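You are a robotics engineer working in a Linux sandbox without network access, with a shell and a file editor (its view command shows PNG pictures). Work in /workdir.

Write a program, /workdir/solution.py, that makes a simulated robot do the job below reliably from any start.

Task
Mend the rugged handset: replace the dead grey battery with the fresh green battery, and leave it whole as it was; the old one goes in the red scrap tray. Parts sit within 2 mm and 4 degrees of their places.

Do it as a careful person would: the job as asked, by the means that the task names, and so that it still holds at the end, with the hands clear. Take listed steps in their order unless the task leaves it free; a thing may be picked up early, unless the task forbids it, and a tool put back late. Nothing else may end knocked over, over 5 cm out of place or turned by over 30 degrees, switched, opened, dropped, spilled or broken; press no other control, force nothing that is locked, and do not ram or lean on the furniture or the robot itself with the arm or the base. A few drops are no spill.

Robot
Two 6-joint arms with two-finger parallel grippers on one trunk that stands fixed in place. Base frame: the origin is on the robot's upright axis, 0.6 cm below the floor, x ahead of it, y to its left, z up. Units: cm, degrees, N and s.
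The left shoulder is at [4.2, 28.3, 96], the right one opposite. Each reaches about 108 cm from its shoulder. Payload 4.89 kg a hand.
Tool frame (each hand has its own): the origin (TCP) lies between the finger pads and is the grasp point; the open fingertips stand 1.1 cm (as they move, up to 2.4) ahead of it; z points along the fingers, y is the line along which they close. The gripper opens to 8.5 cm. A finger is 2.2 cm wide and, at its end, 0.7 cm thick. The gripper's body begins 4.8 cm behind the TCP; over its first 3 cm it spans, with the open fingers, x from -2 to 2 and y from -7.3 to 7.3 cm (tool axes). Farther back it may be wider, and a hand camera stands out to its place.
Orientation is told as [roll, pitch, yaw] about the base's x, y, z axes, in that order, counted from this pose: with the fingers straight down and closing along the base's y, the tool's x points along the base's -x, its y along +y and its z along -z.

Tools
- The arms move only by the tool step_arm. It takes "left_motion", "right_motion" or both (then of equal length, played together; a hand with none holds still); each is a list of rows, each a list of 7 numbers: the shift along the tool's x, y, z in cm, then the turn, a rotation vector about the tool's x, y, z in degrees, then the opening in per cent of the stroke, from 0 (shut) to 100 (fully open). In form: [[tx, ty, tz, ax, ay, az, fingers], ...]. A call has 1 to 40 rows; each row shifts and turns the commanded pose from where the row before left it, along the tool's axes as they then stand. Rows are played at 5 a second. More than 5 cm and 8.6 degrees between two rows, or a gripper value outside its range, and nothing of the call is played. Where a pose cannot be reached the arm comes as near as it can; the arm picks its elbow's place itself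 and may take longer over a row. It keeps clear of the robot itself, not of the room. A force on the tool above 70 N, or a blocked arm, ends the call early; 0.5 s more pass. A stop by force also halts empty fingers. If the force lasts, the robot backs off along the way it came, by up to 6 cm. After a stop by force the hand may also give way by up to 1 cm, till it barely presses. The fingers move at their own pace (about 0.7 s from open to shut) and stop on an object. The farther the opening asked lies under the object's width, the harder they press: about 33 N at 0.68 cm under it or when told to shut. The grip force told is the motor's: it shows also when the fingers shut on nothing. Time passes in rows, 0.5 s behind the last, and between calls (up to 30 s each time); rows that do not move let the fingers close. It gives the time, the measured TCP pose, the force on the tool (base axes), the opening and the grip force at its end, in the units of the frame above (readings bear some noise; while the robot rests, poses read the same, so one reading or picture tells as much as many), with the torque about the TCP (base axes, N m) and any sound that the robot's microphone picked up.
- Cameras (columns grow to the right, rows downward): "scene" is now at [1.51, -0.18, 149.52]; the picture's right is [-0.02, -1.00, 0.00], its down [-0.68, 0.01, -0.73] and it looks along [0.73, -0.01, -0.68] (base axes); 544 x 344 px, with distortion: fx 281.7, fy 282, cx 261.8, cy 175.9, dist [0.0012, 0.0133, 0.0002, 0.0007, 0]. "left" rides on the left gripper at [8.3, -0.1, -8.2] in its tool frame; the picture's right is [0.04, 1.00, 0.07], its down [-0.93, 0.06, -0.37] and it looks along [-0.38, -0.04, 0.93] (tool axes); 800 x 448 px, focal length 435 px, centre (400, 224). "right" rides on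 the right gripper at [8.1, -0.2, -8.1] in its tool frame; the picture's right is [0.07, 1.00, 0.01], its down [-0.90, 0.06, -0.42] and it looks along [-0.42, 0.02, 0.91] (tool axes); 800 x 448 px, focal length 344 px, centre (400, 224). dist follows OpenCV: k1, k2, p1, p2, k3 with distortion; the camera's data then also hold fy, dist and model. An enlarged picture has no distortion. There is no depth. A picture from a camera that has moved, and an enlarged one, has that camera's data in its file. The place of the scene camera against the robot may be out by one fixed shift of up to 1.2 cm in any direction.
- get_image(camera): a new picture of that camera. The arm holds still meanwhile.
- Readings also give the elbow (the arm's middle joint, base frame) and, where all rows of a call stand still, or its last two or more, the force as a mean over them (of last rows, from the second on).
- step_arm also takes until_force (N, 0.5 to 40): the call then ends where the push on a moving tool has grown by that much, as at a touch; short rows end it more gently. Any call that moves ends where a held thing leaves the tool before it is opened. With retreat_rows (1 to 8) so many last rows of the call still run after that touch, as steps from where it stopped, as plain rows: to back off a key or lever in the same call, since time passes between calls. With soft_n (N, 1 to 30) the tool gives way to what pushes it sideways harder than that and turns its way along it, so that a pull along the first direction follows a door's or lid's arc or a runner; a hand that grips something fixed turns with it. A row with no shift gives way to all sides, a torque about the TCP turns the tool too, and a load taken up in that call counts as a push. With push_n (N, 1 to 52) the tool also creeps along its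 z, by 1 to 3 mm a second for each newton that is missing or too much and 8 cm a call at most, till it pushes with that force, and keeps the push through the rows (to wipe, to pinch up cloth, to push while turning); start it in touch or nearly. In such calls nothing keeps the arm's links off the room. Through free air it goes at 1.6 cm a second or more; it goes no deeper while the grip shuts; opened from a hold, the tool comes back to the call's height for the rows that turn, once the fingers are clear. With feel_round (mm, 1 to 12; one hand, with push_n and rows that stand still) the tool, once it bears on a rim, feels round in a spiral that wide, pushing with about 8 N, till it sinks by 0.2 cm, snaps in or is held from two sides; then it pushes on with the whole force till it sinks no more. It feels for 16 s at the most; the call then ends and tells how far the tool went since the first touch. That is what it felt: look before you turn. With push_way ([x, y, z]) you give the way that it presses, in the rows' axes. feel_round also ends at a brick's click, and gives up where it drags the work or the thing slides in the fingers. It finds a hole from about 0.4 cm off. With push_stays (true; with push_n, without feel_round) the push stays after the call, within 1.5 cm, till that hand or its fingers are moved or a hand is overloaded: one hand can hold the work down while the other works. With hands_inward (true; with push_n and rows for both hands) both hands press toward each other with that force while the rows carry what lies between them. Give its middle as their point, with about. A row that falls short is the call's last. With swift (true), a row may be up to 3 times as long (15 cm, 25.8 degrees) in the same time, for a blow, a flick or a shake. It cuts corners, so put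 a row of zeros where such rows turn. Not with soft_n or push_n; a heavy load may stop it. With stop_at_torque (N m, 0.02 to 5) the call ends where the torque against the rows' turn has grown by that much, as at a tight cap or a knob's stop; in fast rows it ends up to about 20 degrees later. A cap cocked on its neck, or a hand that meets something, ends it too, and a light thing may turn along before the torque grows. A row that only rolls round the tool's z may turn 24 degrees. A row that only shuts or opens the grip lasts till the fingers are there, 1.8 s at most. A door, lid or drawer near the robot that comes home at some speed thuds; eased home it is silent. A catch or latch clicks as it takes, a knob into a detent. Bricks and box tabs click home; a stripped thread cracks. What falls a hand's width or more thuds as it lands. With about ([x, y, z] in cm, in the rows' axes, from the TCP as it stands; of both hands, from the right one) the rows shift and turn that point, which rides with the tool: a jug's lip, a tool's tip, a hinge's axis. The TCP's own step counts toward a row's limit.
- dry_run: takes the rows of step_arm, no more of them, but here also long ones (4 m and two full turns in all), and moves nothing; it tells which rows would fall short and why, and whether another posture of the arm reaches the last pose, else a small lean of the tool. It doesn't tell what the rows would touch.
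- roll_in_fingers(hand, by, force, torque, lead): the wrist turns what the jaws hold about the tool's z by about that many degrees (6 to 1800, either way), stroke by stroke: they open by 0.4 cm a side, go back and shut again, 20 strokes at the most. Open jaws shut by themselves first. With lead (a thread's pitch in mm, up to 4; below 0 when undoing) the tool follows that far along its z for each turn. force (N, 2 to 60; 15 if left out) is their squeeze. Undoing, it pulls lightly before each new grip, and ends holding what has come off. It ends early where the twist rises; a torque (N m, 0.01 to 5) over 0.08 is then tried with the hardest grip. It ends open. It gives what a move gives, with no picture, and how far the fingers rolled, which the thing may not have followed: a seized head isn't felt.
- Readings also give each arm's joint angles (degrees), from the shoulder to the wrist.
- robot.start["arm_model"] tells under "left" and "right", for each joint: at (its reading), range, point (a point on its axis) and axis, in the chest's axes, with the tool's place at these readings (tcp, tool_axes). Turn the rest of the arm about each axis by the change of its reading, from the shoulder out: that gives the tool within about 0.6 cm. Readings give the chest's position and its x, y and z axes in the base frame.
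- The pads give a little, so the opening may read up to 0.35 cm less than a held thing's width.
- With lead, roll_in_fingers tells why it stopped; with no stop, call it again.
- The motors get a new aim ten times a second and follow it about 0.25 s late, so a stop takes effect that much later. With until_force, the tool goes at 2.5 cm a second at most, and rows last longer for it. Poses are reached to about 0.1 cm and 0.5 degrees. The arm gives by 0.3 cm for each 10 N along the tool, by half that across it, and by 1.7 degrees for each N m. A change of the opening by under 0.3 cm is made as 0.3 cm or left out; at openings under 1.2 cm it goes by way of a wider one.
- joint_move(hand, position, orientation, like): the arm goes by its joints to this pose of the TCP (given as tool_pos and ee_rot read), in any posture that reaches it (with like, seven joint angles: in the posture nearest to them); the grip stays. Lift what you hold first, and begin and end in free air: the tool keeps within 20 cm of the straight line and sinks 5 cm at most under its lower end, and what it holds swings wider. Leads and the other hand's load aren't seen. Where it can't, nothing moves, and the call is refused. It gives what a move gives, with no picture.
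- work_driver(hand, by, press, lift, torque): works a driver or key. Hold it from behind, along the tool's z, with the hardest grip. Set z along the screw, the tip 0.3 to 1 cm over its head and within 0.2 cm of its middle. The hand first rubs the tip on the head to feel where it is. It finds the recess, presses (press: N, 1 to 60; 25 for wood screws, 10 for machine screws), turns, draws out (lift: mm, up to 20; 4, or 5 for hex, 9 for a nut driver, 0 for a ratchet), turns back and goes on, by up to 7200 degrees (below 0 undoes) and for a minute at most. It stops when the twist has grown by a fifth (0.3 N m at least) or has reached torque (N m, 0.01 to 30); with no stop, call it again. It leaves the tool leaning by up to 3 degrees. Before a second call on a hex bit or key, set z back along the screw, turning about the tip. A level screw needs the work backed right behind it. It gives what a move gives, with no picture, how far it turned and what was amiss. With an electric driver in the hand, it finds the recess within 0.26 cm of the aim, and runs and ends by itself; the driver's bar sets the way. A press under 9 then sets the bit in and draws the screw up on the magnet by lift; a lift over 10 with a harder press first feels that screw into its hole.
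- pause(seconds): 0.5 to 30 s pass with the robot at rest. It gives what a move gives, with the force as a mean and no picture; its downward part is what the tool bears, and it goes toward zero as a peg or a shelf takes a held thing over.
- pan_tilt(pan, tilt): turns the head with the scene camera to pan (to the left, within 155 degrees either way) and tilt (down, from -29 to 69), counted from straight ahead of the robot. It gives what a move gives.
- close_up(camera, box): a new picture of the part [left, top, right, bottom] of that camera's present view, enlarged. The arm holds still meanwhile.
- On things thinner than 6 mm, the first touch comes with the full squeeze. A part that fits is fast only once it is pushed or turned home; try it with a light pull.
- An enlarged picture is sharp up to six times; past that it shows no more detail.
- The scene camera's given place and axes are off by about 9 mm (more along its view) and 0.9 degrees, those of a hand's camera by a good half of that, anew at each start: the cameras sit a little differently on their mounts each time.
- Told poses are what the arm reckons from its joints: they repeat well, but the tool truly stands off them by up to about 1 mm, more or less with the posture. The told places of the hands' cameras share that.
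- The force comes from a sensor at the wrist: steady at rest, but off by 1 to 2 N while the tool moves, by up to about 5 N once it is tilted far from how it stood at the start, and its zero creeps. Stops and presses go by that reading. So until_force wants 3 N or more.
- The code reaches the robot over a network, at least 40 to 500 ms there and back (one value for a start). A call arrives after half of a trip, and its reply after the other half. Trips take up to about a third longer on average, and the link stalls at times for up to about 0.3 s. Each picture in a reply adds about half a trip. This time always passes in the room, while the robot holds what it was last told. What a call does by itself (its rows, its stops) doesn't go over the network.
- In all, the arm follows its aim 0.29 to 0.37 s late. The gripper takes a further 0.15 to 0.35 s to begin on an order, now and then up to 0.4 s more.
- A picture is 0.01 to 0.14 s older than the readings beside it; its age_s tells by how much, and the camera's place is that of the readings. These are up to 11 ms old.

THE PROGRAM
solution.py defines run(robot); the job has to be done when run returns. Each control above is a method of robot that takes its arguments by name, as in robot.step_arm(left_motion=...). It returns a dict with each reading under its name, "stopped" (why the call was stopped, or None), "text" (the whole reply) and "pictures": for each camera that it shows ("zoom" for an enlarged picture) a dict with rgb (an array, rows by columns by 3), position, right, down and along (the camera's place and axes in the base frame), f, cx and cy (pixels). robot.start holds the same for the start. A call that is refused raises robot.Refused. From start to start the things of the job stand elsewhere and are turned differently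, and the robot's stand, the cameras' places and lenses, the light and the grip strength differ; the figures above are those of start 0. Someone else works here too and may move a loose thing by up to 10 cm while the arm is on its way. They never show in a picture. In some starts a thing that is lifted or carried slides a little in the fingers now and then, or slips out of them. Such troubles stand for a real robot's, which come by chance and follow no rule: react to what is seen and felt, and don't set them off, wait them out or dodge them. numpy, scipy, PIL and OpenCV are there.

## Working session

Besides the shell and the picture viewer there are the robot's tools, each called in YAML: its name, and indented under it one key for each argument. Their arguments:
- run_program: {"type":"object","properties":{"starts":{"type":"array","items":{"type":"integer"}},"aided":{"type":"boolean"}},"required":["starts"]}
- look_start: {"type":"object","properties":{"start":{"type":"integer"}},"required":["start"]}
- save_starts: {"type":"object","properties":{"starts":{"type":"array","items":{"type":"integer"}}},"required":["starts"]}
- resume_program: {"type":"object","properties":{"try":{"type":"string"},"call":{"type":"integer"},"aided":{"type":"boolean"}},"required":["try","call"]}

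Start 0 reads:
time: 0.0
left_tool_pos: [56.99, 21.82, 107.78]
left_ee_rot: [0.0, 0.0, 0.0]
left_force: [0.0, 0.0, 0.0]
left_wrist_torque: [0.0, 0.0, 0.0]
left_gripper_width: 8.52
left_grasp_force: 0.1
left_joint angles: [7.4, 6.1, 0.0, 93.1, 99.2, 90.0, 7.4]
left_elbow: [10.4, 40.69, 138.29]
right_tool_pos: [61.98, -25.91, 103.06]
right_ee_rot: [0.0, 0.0, 0.0]
right_force: [0.0, 0.0, 0.0]
right_wrist_torque: [0.0, 0.0, 0.0]
right_gripper_width: 8.52
right_grasp_force: 0.0
right_joint angles: [2.7, 12.0, 0.0, 93.2, 105.2, 90.0, 2.7]
right_elbow: [14.81, -40.89, 137.6]
chest position: [0.0, -0.0, 95.99]
chest axes: [[1.0, 0.0, 0.0], [0.0, 1.0, 0.0], [0.0, 0.0, 1.0]]
head pan, tilt: [-1.1, 42.9]
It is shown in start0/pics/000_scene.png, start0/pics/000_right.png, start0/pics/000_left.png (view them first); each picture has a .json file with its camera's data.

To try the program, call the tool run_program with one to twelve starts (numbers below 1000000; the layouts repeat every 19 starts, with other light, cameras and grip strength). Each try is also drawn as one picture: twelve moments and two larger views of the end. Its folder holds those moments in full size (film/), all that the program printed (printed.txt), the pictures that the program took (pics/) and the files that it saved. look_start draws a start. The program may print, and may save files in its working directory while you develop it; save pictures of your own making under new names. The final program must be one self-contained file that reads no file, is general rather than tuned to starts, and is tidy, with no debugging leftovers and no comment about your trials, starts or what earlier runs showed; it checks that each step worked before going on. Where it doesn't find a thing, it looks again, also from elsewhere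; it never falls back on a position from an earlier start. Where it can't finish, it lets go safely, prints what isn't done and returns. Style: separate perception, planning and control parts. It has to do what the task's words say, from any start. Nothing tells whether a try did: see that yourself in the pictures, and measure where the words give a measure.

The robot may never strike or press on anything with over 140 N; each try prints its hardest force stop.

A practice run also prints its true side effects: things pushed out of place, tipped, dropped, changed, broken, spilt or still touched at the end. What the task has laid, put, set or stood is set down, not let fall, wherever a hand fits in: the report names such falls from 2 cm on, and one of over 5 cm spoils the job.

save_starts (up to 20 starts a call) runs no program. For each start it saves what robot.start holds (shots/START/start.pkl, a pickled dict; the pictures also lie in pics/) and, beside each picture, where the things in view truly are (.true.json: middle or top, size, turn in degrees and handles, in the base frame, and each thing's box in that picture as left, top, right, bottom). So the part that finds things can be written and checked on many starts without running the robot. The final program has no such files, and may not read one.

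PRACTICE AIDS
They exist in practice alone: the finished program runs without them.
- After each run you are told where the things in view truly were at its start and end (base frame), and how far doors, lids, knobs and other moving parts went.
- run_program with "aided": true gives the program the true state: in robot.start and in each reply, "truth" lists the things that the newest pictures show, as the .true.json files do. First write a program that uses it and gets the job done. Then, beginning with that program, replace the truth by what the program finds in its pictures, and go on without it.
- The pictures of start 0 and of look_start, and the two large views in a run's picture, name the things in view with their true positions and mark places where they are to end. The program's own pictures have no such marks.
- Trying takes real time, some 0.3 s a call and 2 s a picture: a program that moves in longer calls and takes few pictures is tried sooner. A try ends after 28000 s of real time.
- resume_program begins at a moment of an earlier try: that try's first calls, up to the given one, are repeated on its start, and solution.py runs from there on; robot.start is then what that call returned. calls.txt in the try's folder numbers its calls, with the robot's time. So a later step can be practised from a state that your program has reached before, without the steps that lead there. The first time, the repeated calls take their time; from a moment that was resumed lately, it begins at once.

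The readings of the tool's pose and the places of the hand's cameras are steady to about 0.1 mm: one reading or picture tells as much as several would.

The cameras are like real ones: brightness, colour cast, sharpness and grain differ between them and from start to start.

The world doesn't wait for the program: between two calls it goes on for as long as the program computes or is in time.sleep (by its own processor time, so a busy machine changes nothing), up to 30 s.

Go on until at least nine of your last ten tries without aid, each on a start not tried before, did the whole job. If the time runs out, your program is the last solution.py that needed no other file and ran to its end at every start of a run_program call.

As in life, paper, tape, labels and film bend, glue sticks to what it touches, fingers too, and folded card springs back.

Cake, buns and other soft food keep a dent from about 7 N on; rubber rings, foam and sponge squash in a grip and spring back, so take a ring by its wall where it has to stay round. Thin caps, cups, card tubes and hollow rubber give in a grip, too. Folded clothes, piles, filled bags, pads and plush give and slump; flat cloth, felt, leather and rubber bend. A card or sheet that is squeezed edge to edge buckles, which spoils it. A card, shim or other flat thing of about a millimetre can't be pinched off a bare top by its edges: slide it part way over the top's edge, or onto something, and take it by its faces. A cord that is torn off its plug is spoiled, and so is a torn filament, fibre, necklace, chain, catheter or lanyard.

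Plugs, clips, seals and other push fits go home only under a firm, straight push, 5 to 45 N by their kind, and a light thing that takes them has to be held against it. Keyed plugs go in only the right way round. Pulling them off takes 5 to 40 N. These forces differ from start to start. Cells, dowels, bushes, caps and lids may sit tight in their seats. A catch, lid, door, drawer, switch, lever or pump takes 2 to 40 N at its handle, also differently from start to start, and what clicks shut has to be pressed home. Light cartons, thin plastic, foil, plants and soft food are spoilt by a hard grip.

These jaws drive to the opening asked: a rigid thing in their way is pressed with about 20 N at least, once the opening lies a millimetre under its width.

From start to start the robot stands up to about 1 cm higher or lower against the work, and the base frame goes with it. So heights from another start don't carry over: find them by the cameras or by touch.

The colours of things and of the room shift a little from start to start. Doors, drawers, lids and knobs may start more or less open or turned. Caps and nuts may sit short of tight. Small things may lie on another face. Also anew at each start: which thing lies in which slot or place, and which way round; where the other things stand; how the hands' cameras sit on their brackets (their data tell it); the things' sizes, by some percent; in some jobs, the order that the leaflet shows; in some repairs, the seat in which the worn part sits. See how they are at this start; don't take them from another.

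```bash
cd /workdir; ls -laR . | head -50; cat start0/pics/*.json; nproc; free -g; python3 -c "import cv2, numpy, scipy; print(cv2.__version__, numpy.__version__, scipy.__version__)"
```

```text
.:
total 16
drwxr-xr-x  4 agent agent 4096 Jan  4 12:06 .
drwxr-xr-x 22 root  root  4096 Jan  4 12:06 ..
drwxr-xr-x  2 agent agent 4096 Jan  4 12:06 pics
drwxr-xr-x  3 agent agent 4096 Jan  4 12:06 start0

./pics:
total 8
drwxr-xr-x 2 agent agent 4096 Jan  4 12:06 .
drwxr-xr-x 4 agent agent 4096 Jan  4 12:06 ..

./start0:
total 12
drwxr-xr-x 3 agent agent 4096 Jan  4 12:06 .
drwxr-xr-x 4 agent agent 4096 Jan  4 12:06 ..
drwxr-xr-x 2 agent agent 4096 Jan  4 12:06 pics

./start0/pics:
total 1108
drwxr-xr-x 2 agent agent   4096 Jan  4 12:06 .
drwxr-xr-x 3 agent agent   4096 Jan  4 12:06 ..
-rw-r--r-- 1 agent agent    194 Jan  1  1970 000_left.json
-rw-r--r-- 1 agent agent 409929 Jan  1  1970 000_left.png
-rw-r--r-- 1 agent agent    196 Jan  1  1970 000_right.json
-rw-r--r-- 1 agent agent 424656 Jan  1  1970 000_right.png
-rw-r--r-- 1 agent agent    272 Jan  1  1970 000_scene.json
-rw-r--r-- 1 agent agent 270537 Jan  1  1970 000_scene.png
{"position": [48.77, 21.75, 115.93], "right": [-0.0432, 0.997, -0.065], "down": [0.9254, 0.0644, 0.3734], "along": [0.3764, -0.044, -0.9254], "f": 435.2, "cx": 400.0, "cy": 224.0, "age_s": 0.05}{"position": [53.98, -26.1, 111.16], "right": [-0.0654, 0.9978, -0.011], "down": [0.9041, 0.0639, 0.4226], "along": [0.4223, 0.0177, -0.9063], "f": 344.3, "cx": 400.0, "cy": 224.0, "age_s": 0.056}{"position": [1.51, -0.18, 149.52], "right": [-0.0187, -0.9998, 0.0], "down": [-0.6807, 0.0127, -0.7325], "along": [0.7323, -0.0137, -0.6808], "f": 281.7, "cx": 261.8, "cy": 175.9, "fy": 282.0, "dist": [0.0012, 0.0133, 0.0002, 0.0007, 0], "model": "radial", "age_s":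 0.02}2
               total        used        free      shared  buff/cache   available
Mem:               3           0           3           0           0           3
Swap:              0           0           0
4.12.0 2.3.5 1.16.1
```

View /workdir/start0/pics/000_scene.png

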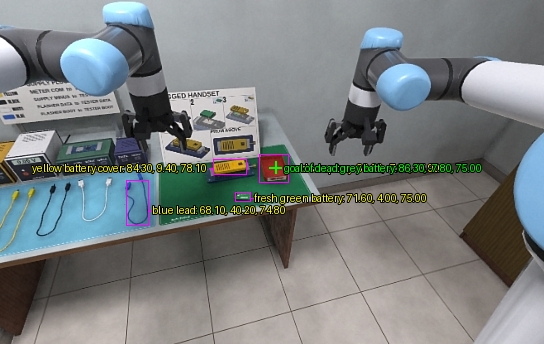

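View /workdir/start0/pics/000_right.png

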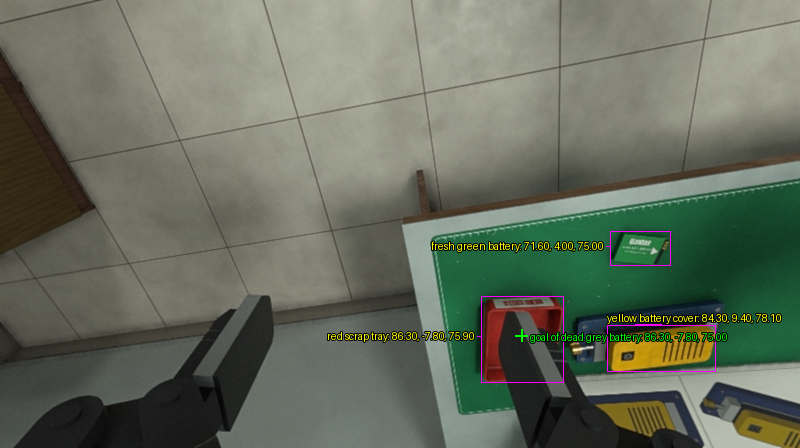

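View /workdir/start0/pics/000_left.png

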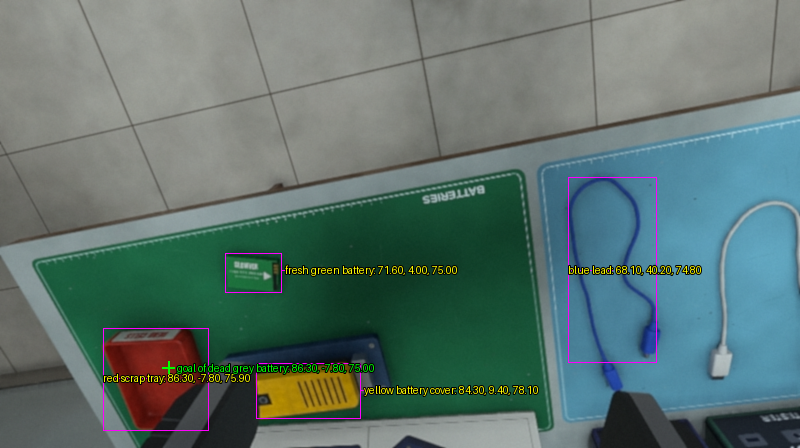

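save_starts:
  starts: [0,1,2,3,4,5,6,7,8,9,10,11,12,13,14,15,16,17,18,19]

```text
shots/0: start.pkl, pics/000_scene.true.json, pics/000_right.true.json, pics/000_left.true.json
shots/1: start.pkl, pics/000_scene.true.json, pics/000_right.true.json, pics/000_left.true.json
shots/2: start.pkl, pics/000_scene.true.json, pics/000_right.true.json, pics/000_left.true.json
shots/3: start.pkl, pics/000_scene.true.json, pics/000_right.true.json, pics/000_left.true.json
shots/4: start.pkl, pics/000_scene.true.json, pics/000_right.true.json, pics/000_left.true.json
shots/5: start.pkl, pics/000_scene.true.json, pics/000_right.true.json, pics/000_left.true.json
shots/6: start.pkl, pics/000_scene.true.json, pics/000_right.true.json, pics/000_left.true.json
shots/7: start.pkl, pics/000_scene.true.json, pics/000_right.true.json, pics/000_left.true.json
shots/8: start.pkl, pics/000_scene.true.json, pics/000_right.true.json, pics/000_left.true.json
shots/9: start.pkl, pics/000_scene.true.json, pics/000_right.true.json, pics/000_left.true.json
shots/10: start.pkl, pics/000_scene.true.json, pics/000_right.true.json, pics/000_left.true.json
shots/11: start.pkl, pics/000_scene.true.json, pics/000_right.true.json, pics/000_left.true.json
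shots/12: start.pkl, pics/000_scene.true.json, pics/000_right.true.json, pics/000_left.true.json
shots/13: start.pkl, pics/000_scene.true.json, pics/000_right.true.json, pics/000_left.true.json
shots/14: start.pkl, pics/000_scene.true.json, pics/000_right.true.json, pics/000_left.true.json
shots/15: start.pkl, pics/000_scene.true.json, pics/000_right.true.json, pics/000_left.true.json
shots/16: start.pkl, pics/000_scene.true.json, pics/000_right.true.json, pics/000_left.true.json
shots/17: start.pkl, pics/000_scene.true.json, pics/000_right.true.json, pics/000_left.true.json
shots/18: start.pkl, pics/000_scene.true.json, pics/000_right.true.json, pics/000_left.true.json
shots/19: start.pkl, pics/000_scene.true.json, pics/000_right.true.json, pics/000_left.true.json
```

```bash
cd /workdir; cat > solution.py <<'EOF'
def run(robot):
    s = robot.start
    print({k:(v if k not in('pictures',) else list(v)) for k,v in s.items()})
    r = robot.close_up(camera="scene", box=[150,80,280,162])
    print({k:(v if k not in('pictures',) else list(v)) for k,v in r.items()})
    print({k:(v if k!='rgb' else v.shape) for k,v in r['pictures']['zoom'].items()})
    r = robot.step_arm(left_motion=[[3,3,0,0,0,0,100]]*5)
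    print({k:(v if k not in('pictures',) else list(v)) for k,v in r.items()})
    r = robot.close_up(camera="scene", box=[150,80,280,162])
    r = robot.close_up(camera="scene", box=[155,85,215,125])
    r = robot.close_up(camera="scene", box=[200,85,260,125])
    r = robot.close_up(camera="scene", box=[155,120,215,160])
    r = robot.close_up(camera="scene", box=[200,120,260,160])
    r = robot.close_up(camera="scene", box=[200,145,290,205])
EOF
```

```text
(no output)
```

run_program:
  starts: [0]
  aided: true

```text
start 0: the program ran to its end; ended at 4 s after 8 calls; force stops 0; side effects: none; picture: runs/002_start0/film.png
truly, at the start (base frame, cm): fresh green battery middle [71.6, 4.0, 75.0], turned 88.0 degrees; yellow battery cover middle [84.3, 9.4, 78.1], turned -76.0 degrees; cell tray top [86.3, -7.8, 75.0], turned -82.0 degrees; blue lead middle [68.1, 40.2, 74.8]; red scrap tray middle [86.3, -7.8, 75.9], turned -82.0 degrees
truly, at the end (base frame, cm): fresh green battery middle [71.6, 4.0, 75.0], turned 88.0 degrees; yellow battery cover middle [84.3, 9.4, 78.1], turned -76.0 degrees; cell tray top [86.3, -7.8, 75.0], turned -82.0 degrees; red scrap tray middle [86.3, -7.8, 75.9], turned -82.0 degrees; blue lead middle [68.1, 40.2, 74.8]
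24]), 'along': array([ 0.7323, -0.0137, -0.6808]), 'f': 1178.5, 'cx': 467.9, 'cy': 402.1, 'age_s': 0.04, 'rgb': (346, 544, 3)}
{'stopped': None, 'text': "time: 2.0\nleft_tool_pos: [42.03, 36.76, 107.74]\nleft_ee_rot: [-0.2, -0.1, 0.0]\nleft_force: [0.1, 1.0, -0.6]\nleft_wrist_torque: [-0.14, 0.02, 0.01]\nleft_gripper_width: 8.52\nleft_grasp_force: 0.0\nleft_joint angles: [-13.5, -21.1, 0.0, 116.5, 95.6, 89.7, -13.6]\nleft_elbow: [-8.72, 37.72, 135.69]\nright_tool_pos: [61.99, -25.9, 103.05]\nright_ee_rot: [0.0, 0.0, 0.0]\nright_force: [-0.2, -0.4, 0.4]\nright_wrist_torque: [0.05, -0.02, 0.0]\nright_gripper_width: 8.52\nright_grasp_force: 0.0\nright_joint angles: [2.7, 12.0, 0.0, 93.2, 105.2, 90.0, 2.7]\nright_elbow: [14.81, -40.89, 137.6]\nleft joints allow a turn about the tool's z of: [160.0, -180.0]\nchest position: [0.0, -0.0, 95.99]\nchest axes: [[1.0, 0.0001, -0.0001], [-0.0001, 1.0, 0.0], [0.0001, 0.0, 1.0]]\nhead pan, tilt: [-1.1, 42.9]", 'time': 2.0, 'left_tool_pos': [42.03, 36.76, 107.74], 'left_ee_rot': [-0.2, -0.1, 0.0], 'left_force': [0.1, 1.0, -0.6], 'left_wrist_torque': [-0.14, 0.02, 0.01], 'left_gripper_width': 8.52, 'left_grasp_force': 0.0, 'left_joint angles': [-13.5, -21.1, 0.0, 116.5, 95.6, 89.7, -13.6], 'left_elbow': [-8.72, 37.72, 135.69], 'right_tool_pos': [61.99, -25.9, 103.05], 'right_ee_rot': [0.0, 0.0, 0.0], 'right_force': [-0.2, -0.4, 0.4], 'right_wrist_torque': [0.05, -0.02, 0.0], 'right_gripper_width': 8.52, 'right_grasp_force': 0.0, 'right_joint angles': [2.7, 12.0, 0.0, 93.2, 105.2, 90.0, 2.7], 'right_elbow': [14.81, -40.89, 137.6], "left joints allow a turn about the tool's z of": [160.0, -180.0], 'chest position': [0.0, -0.0, 95.99], 'chest axes': [[1.0, 0.0001, -0.0001], [-0.0001, 1.0, 0.0], [0.0001, 0.0, 1.0]], 'head pan, tilt': [-1.1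, 42.9], 'truth': [{'name': 'fresh green battery', 'centre': [71.6, 4.0, 75.0], 'size': [5.5, 3.7, 0.9], 'yaw': 88.0, 'tilt': 0, 'foot_top_z': [74.6, 75.5]}, {'name': 'yellow battery cover', 'centre': [84.3, 9.4, 78.1], 'size': [12.2, 5.2, 1.1], 'yaw': -76.0, 'tilt': 0, 'foot_top_z': [77.6, 78.7]}, {'name': 'cell tray', 'top': [86.3, -7.8, 75.0], 'size': [8.9, 12.2], 'yaw': -82.0}, {'name': 'red scrap tray', 'centre': [86.3, -7.8, 75.9], 'size': [9.5, 12.8, 2.6], 'yaw': -82.0, 'tilt': 0, 'foot_top_z': [74.6, 77.2]}, {'name': 'blue lead', 'centre': [68.1, 40.2, 74.8], 'corners': [[59.6, 39.0, 74.8], [61.1, 35.9, 74.8], [79.8, 42.4, 75.2], [74.3, 46.2, 75.3]], 'top_z': 75.3}], 'pictures': []}
```

```bash
cd /workdir; ls -R runs | head -60; cat runs/002_start0/printed.txt | head -c 9000; cat runs/002_start0/calls.txt; ls shots/0 shots/0/pics; cat shots/0/pics/000_scene.true.json
```

```text
runs:
002_start0

runs/002_start0:
calls.txt
film
film.png
pics
printed.txt
solution.py

runs/002_start0/film:
00_0s.png
01_0s.png
02_0s.png
03_0s.png
04_0s.png
05_0s.png
06_4s.png
07_4s.png
08_4s.png
09_4s.png
10_4s.png
11_4s.png

runs/002_start0/pics:
000_left.json
000_left.png
000_right.json
000_right.png
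000_scene.json
000_scene.png
001_zoom.json
001_zoom.png
003_zoom.json
003_zoom.png
004_zoom.json
004_zoom.png
005_zoom.json
005_zoom.png
006_zoom.json
006_zoom.png
007_zoom.json
007_zoom.png
008_zoom.json
008_zoom.png
{'stopped': None, 'text': 'time: 0.0\nleft_tool_pos: [56.99, 21.82, 107.78]\nleft_ee_rot: [0.0, 0.0, 0.0]\nleft_force: [0.0, 0.0, 0.0]\nleft_wrist_torque: [0.0, 0.0, 0.0]\nleft_gripper_width: 8.52\nleft_grasp_force: 0.1\nleft_joint angles: [7.4, 6.1, 0.0, 93.1, 99.2, 90.0, 7.4]\nleft_elbow: [10.4, 40.69, 138.29]\nright_tool_pos: [61.98, -25.91, 103.06]\nright_ee_rot: [0.0, 0.0, 0.0]\nright_force: [0.0, 0.0, 0.0]\nright_wrist_torque: [0.0, 0.0, 0.0]\nright_gripper_width: 8.52\nright_grasp_force: 0.0\nright_joint angles: [2.7, 12.0, 0.0, 93.2, 105.2, 90.0, 2.7]\nright_elbow: [14.81, -40.89, 137.6]\nchest position: [0.0, -0.0, 95.99]\nchest axes: [[1.0, 0.0, 0.0], [0.0, 1.0, 0.0], [0.0, 0.0, 1.0]]\nhead pan, tilt: [-1.1, 42.9]', 'time': 0.0, 'left_tool_pos': [56.99, 21.82, 107.78], 'left_ee_rot': [0.0, 0.0, 0.0], 'left_force': [0.0, 0.0, 0.0], 'left_wrist_torque': [0.0, 0.0, 0.0], 'left_gripper_width': 8.52, 'left_grasp_force': 0.1, 'left_joint angles': [7.4, 6.1, 0.0, 93.1, 99.2, 90.0, 7.4], 'left_elbow': [10.4, 40.69, 138.29], 'right_tool_pos': [61.98, -25.91, 103.06], 'right_ee_rot': [0.0, 0.0, 0.0], 'right_force': [0.0, 0.0, 0.0], 'right_wrist_torque': [0.0, 0.0, 0.0], 'right_gripper_width': 8.52, 'right_grasp_force': 0.0, 'right_joint angles': [2.7, 12.0, 0.0, 93.2, 105.2, 90.0, 2.7], 'right_elbow': [14.81, -40.89, 137.6], 'chest position': [0.0, -0.0, 95.99], 'chest axes': [[1.0, 0.0, 0.0], [0.0, 1.0, 0.0], [0.0, 0.0, 1.0]], 'head pan, tilt': [-1.1, 42.9], 'truth': [{'name': 'fresh green battery', 'centre': [71.6, 4.0, 75.0], 'size': [5.5, 3.7, 0.9], 'yaw':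 88.0, 'tilt': 0, 'foot_top_z': [74.6, 75.5]}, {'name': 'yellow battery cover', 'centre': [84.3, 9.4, 78.1], 'size': [12.2, 5.2, 1.1], 'yaw': -76.0, 'tilt': 0, 'foot_top_z': [77.6, 78.7]}, {'name': 'cell tray', 'top': [86.3, -7.8, 75.0], 'size': [8.9, 12.2], 'yaw': -82.0}, {'name': 'blue lead', 'centre': [68.1, 40.2, 74.8], 'corners': [[59.6, 39.0, 74.8], [61.1, 35.9, 74.8], [79.8, 42.4, 75.2], [74.3, 46.2, 75.3]], 'top_z': 75.3}, {'name': 'red scrap tray', 'centre': [86.3, -7.8, 75.9], 'size': [9.5, 12.8, 2.6], 'yaw': -82.0, 'tilt': 0, 'foot_top_z': [74.6, 77.2]}], 'pictures': ['scene', 'right', 'left'], 'arm_model': {'left': {'at': [7.44, 6.06, 0.0, 93.11, 99.17, 89.95, 7.4], 'range': [[-170.0, 170.0], [-95.0, 112.0], [0.0, 0.0], [2.0, 164.0], [-66.0, 273.0], [-170.0, 170.0], [-175.0, 175.0]], 'point': [[6.0, 42.0, 0.0], [4.21, 28.32, 0.0], [4.21, 28.32, 0.0], [10.36, 40.72, 42.26], [48.73, 35.71, 36.01], [47.09, 23.12, 36.01], [57.0, 21.82, 26.01]], 'axis': [[0.0, 0.0, -1.0], [0.1295, 0.9916, 0.0], [0.0, 0.0, 0.0], [0.1295, 0.9916, 0.0], [-0.1295, -0.9916, 0.0], [0.9916, -0.1295, -0.0002], [0.0003, 0.0008, 1.0]], 'slides': [False, False, False, False, False, False, False], 'tcp': [57.0, 21.81, 11.8], 'tool_axes': [[-1.0, 0.0007, 0.0003], [0.0007, 1.0, -0.0008], [-0.0003, -0.0008, -1.0]]}, 'right': {'at': [2.73, 12.03, 0.0, 93.17, 105.19, 90.0, 2.73], 'range': [[-170.0, 170.0], [-95.0, 112.0], [0.0, 0.0], [2.0, 164.0], [-66.0, 273.0], [-170.0, 170.0], [-175.0, 175.0]], 'point': [[6.0, -42.0, 0.0], [5.34, -28.22, 0.0], [5.34, -28.22, 0.0], [14.82, -40.88, 41.57], [52.6, -39.08, 31.29], [52.0, -26.39, 31.29], [61.98, -25.91, 21.28]], 'axis': [[0.0, 0.0, 1.0], [-0.0477, 0.9989, 0.0], [0.0, 0.0, 0.0], [-0.0477, 0.9989, 0.0], [0.0477, -0.9989, 0.0], [-0.9989, -0.0477, 0.0003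], [-0.0003, 0.0001, -1.0]], 'slides': [False, False, False, False, False, False, False], 'tcp': [61.98, -25.91, 7.08], 'tool_axes': [[-1.0, -0.0001, 0.0003], [-0.0001, 1.0, 0.0001], [-0.0003, 0.0001, -1.0]]}}}
{'stopped': None, 'text': '4.18 times; it has an f, cx and cy of its own', '4.18 times; it has an f, cx and cy of its own': '', 'truth': [{'name': 'fresh green battery', 'centre': [71.6, 4.0, 75.0], 'size': [5.5, 3.7, 0.9], 'yaw': 88.0, 'tilt': 0, 'foot_top_z': [74.6, 75.5]}, {'name': 'yellow battery cover', 'centre': [84.3, 9.4, 78.1], 'size': [12.2, 5.2, 1.1], 'yaw': -76.0, 'tilt': 0, 'foot_top_z': [77.6, 78.7]}, {'name': 'cell tray', 'top': [86.3, -7.8, 75.0], 'size': [8.9, 12.2], 'yaw': -82.0}, {'name': 'blue lead', 'centre': [68.1, 40.2, 74.8], 'corners': [[59.6, 39.0, 74.8], [61.1, 35.9, 74.8], [79.8, 42.4, 75.2], [74.3, 46.2, 75.3]], 'top_z': 75.3}, {'name': 'red scrap tray', 'centre': [86.3, -7.8, 75.9], 'size': [9.5, 12.8, 2.6], 'yaw': -82.0, 'tilt': 0, 'foot_top_z': [74.6, 77.2]}], 'pictures': ['zoom']}
{'position': array([  1.51,  -0.18, 149.52]), 'right': array([-0.0187, -0.9998,  0.    ]), 'down': array([-0.6807,  0.0127, -0.7324]), 'along': array([ 0.7323, -0.0137, -0.6808]), 'f': 1178.5, 'cx': 467.9, 'cy': 402.1, 'age_s': 0.04, 'rgb': (346, 544, 3)}
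{'stopped': None, 'text': "time: 2.0\nleft_tool_pos: [42.03, 36.76, 107.74]\nleft_ee_rot: [-0.2, -0.1, 0.0]\nleft_force: [0.1, 1.0, -0.6]\nleft_wrist_torque: [-0.14, 0.02, 0.01]\nleft_gripper_width: 8.52\nleft_grasp_force: 0.0\nleft_joint angles: [-13.5, -21.1, 0.0, 116.5, 95.6, 89.7, -13.6]\nleft_elbow: [-8.72, 37.72, 135.69]\nright_tool_pos: [61.99, -25.9, 103.05]\nright_ee_rot: [0.0, 0.0, 0.0]\nright_force: [-0.2, -0.4, 0.4]\nright_wrist_torque: [0.05, -0.02, 0.0]\nright_gripper_width: 8.52\nright_grasp_force: 0.0\nright_joint angles: [2.7, 12.0, 0.0, 93.2, 105.2, 90.0, 2.7]\nright_elbow: [14.81, -40.89, 137.6]\nleft joints allow a turn about the tool's z of: [160.0, -180.0]\nchest position: [0.0, -0.0, 95.99]\nchest axes: [[1.0, 0.0001, -0.0001], [-0.0001, 1.0, 0.0], [0.0001, 0.0, 1.0]]\nhead pan, tilt: [-1.1, 42.9]", 'time': 2.0, 'left_tool_pos': [42.03, 36.76, 107.74], 'left_ee_rot': [-0.2, -0.1, 0.0], 'left_force': [0.1, 1.0, -0.6], 'left_wrist_torque': [-0.14, 0.02, 0.01], 'left_gripper_width': 8.52, 'left_grasp_force': 0.0, 'left_joint angles': [-13.5, -21.1, 0.0, 116.5, 95.6, 89.7, -13.6], 'left_elbow': [-8.72, 37.72, 135.69], 'right_tool_pos': [61.99, -25.9, 103.05], 'right_ee_rot': [0.0, 0.0, 0.0], 'right_force': [-0.2, -0.4, 0.4], 'right_wrist_torque': [0.05, -0.02, 0.0], 'right_gripper_width': 8.52, 'right_grasp_force': 0.0, 'right_joint angles': [2.7, 12.0, 0.0, 93.2, 105.2, 90.0, 2.7], 'right_elbow': [14.81, -40.89, 137.6], "left joints allow a turn about the tool's z of": [160.0, -180.0], 'chest position': [0.0, -0.0, 95.99], 'chest axes': [[1.0, 0.0001, -0.0001], [-0.0001, 1.0, 0.0], [0.0001, 0.0, 1.0]], 'head pan, tilt': [-1.1, 42.9], 'truth': [{'name': 'fresh green battery', 'centre': [71.6, 4.0, 75.0], 'size': [5.5, 3.7, 0.9], 'yaw': 88.0, 'tilt': 0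, 'foot_top_z': [74.6, 75.5]}, {'name': 'yellow battery cover', 'centre': [84.3, 9.4, 78.1], 'size': [12.2, 5.2, 1.1], 'yaw': -76.0, 'tilt': 0, 'foot_top_z': [77.6, 78.7]}, {'name': 'cell tray', 'top': [86.3, -7.8, 75.0], 'size': [8.9, 12.2], 'yaw': -82.0}, {'name': 'red scrap tray', 'centre': [86.3, -7.8, 75.9], 'size': [9.5, 12.8, 2.6], 'yaw': -82.0, 'tilt': 0, 'foot_top_z': [74.6, 77.2]}, {'name': 'blue lead', 'centre': [68.1, 40.2, 74.8], 'corners': [[59.6, 39.0, 74.8], [61.1, 35.9, 74.8], [79.8, 42.4, 75.2], [74.3, 46.2, 75.3]], 'top_z': 75.3}], 'pictures': []}
1 0.1 s close_up
2 2.0 s step_arm
3 2.2 s close_up
4 2.6 s close_up
5 2.9 s close_up
6 3.2 s close_up
7 3.5 s close_up
8 3.8 s close_up
shots/0:
pics
start.pkl

shots/0/pics:
000_left.json
000_left.png
000_left.true.json
000_right.json
000_right.png
000_right.true.json
000_scene.json
000_scene.png
000_scene.true.json
{"time_s": 0.0, "things": [{"name": "fresh green battery", "centre": [71.6, 4.0, 75.0], "size": [5.5, 3.7, 0.9], "yaw": 88.0, "tilt": 0, "foot_top_z": [74.6, 75.5], "box": [235, 192, 250, 201]}, {"name": "yellow battery cover", "centre": [84.3, 9.4, 78.1], "size": [12.2, 5.2, 1.1], "yaw": -76.0, "tilt": 0, "foot_top_z": [77.6, 78.7], "box": [213, 159, 246, 174]}, {"name": "cell tray", "top": [86.3, -7.8, 75.0], "size": [8.9, 12.2], "yaw": -82.0}, {"name": "blue lead", "centre": [68.1, 40.2, 74.8], "corners": [[59.6, 39.0, 74.8], [61.1, 35.9, 74.8], [79.8, 42.4, 75.2], [74.3, 46.2, 75.3]], "top_z": 75.3, "box": [126, 180, 148, 225]}, {"name": "red scrap tray", "centre": [86.3, -7.8, 75.9], "size": [9.5, 12.8, 2.6], "yaw": -82.0, "tilt": 0, "foot_top_z": [74.6, 77.2], "box": [259, 154, 288, 182]}]}
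```

View /workdir/runs/002_start0/film.png

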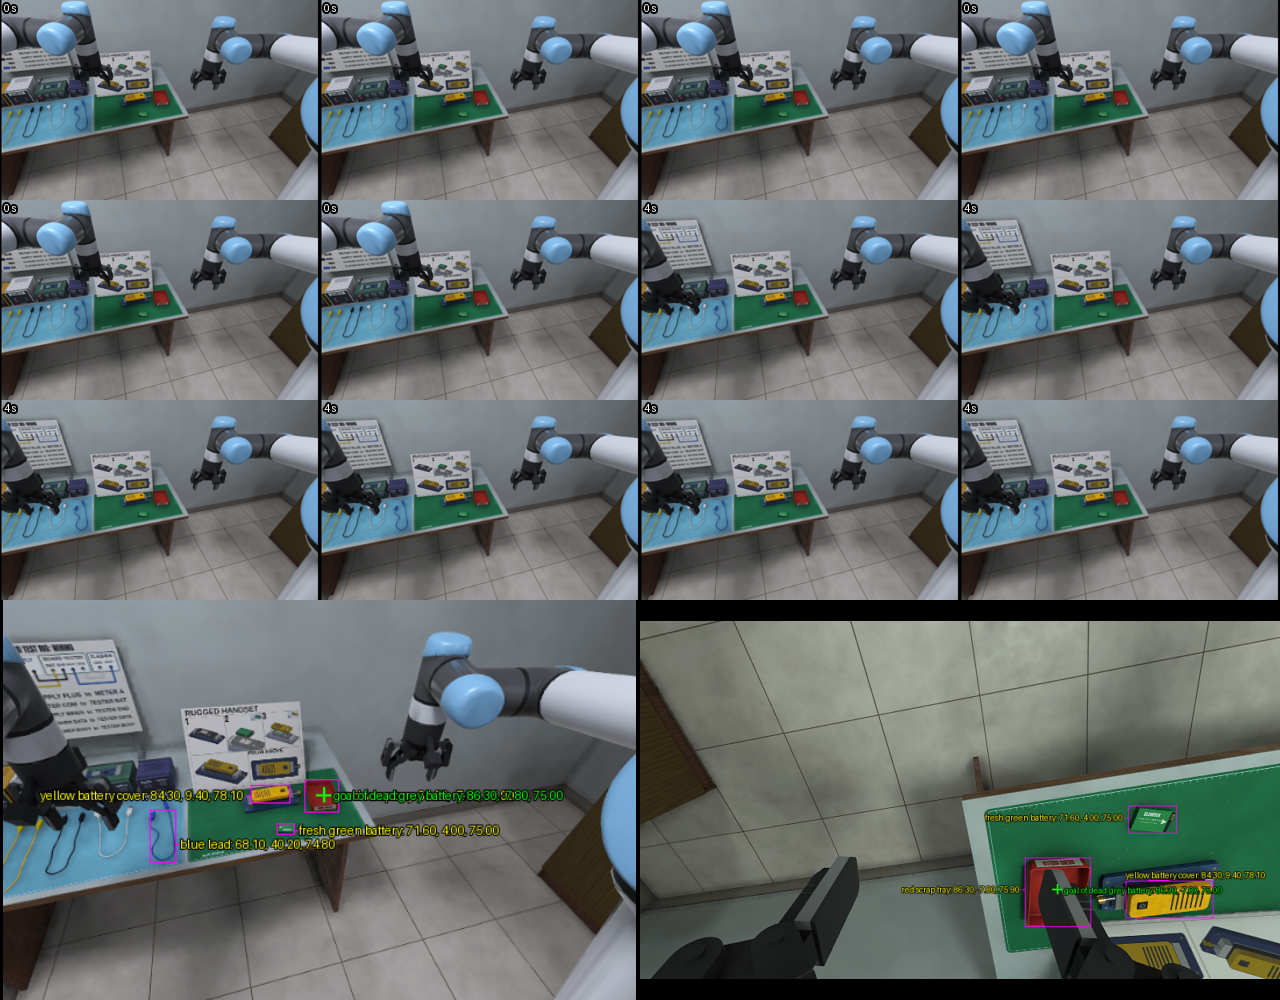

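```bash
cd /workdir; mkdir -p tools tmp; cat > tools/mont.py <<'EOF'
import sys, cv2, numpy as np, os
def mont(files, out, cols=2, w=None):
    ims=[cv2.imread(f) if isinstance(f,str) else f for f in files]
    if w is None: w=max(i.shape[1] for i in ims)
    ims=[cv2.resize(i,(w,int(i.shape[0]*w/i.shape[1])),interpolation=cv2.INTER_CUBIC if w>i.shape[1] else cv2.INTER_AREA) for i in ims]
    h=max(i.shape[0] for i in ims)
    rows=(len(ims)+cols-1)//cols
    M=np.zeros((rows*h,cols*w,3),np.uint8)
    for k,i in enumerate(ims):
        i=i.copy()
        if isinstance(files[k],str):
            lab='/'.join(files[k].replace('/pics','').split('/')[-2:])
            cv2.putText(i,lab,(3,12),0,0.4,(0,0,0),3);cv2.putText(i,lab,(3,12),0,0.4,(255,255,255),1)
        M[(k//cols)*h:(k//cols)*h+i.shape[0],(k%cols)*w:(k%cols+1)*w]=i
    cv2.imwrite(out,M)
if __name__=='__main__':
    mont(sys.argv[4:],sys.argv[1],int(sys.argv[2]),int(sys.argv[3]) or None)
EOF
python3 tools/mont.py tmp/m.png 2 800 runs/002_start0/pics/00[3-8]_zoom.png
```

```text
(no output)
```

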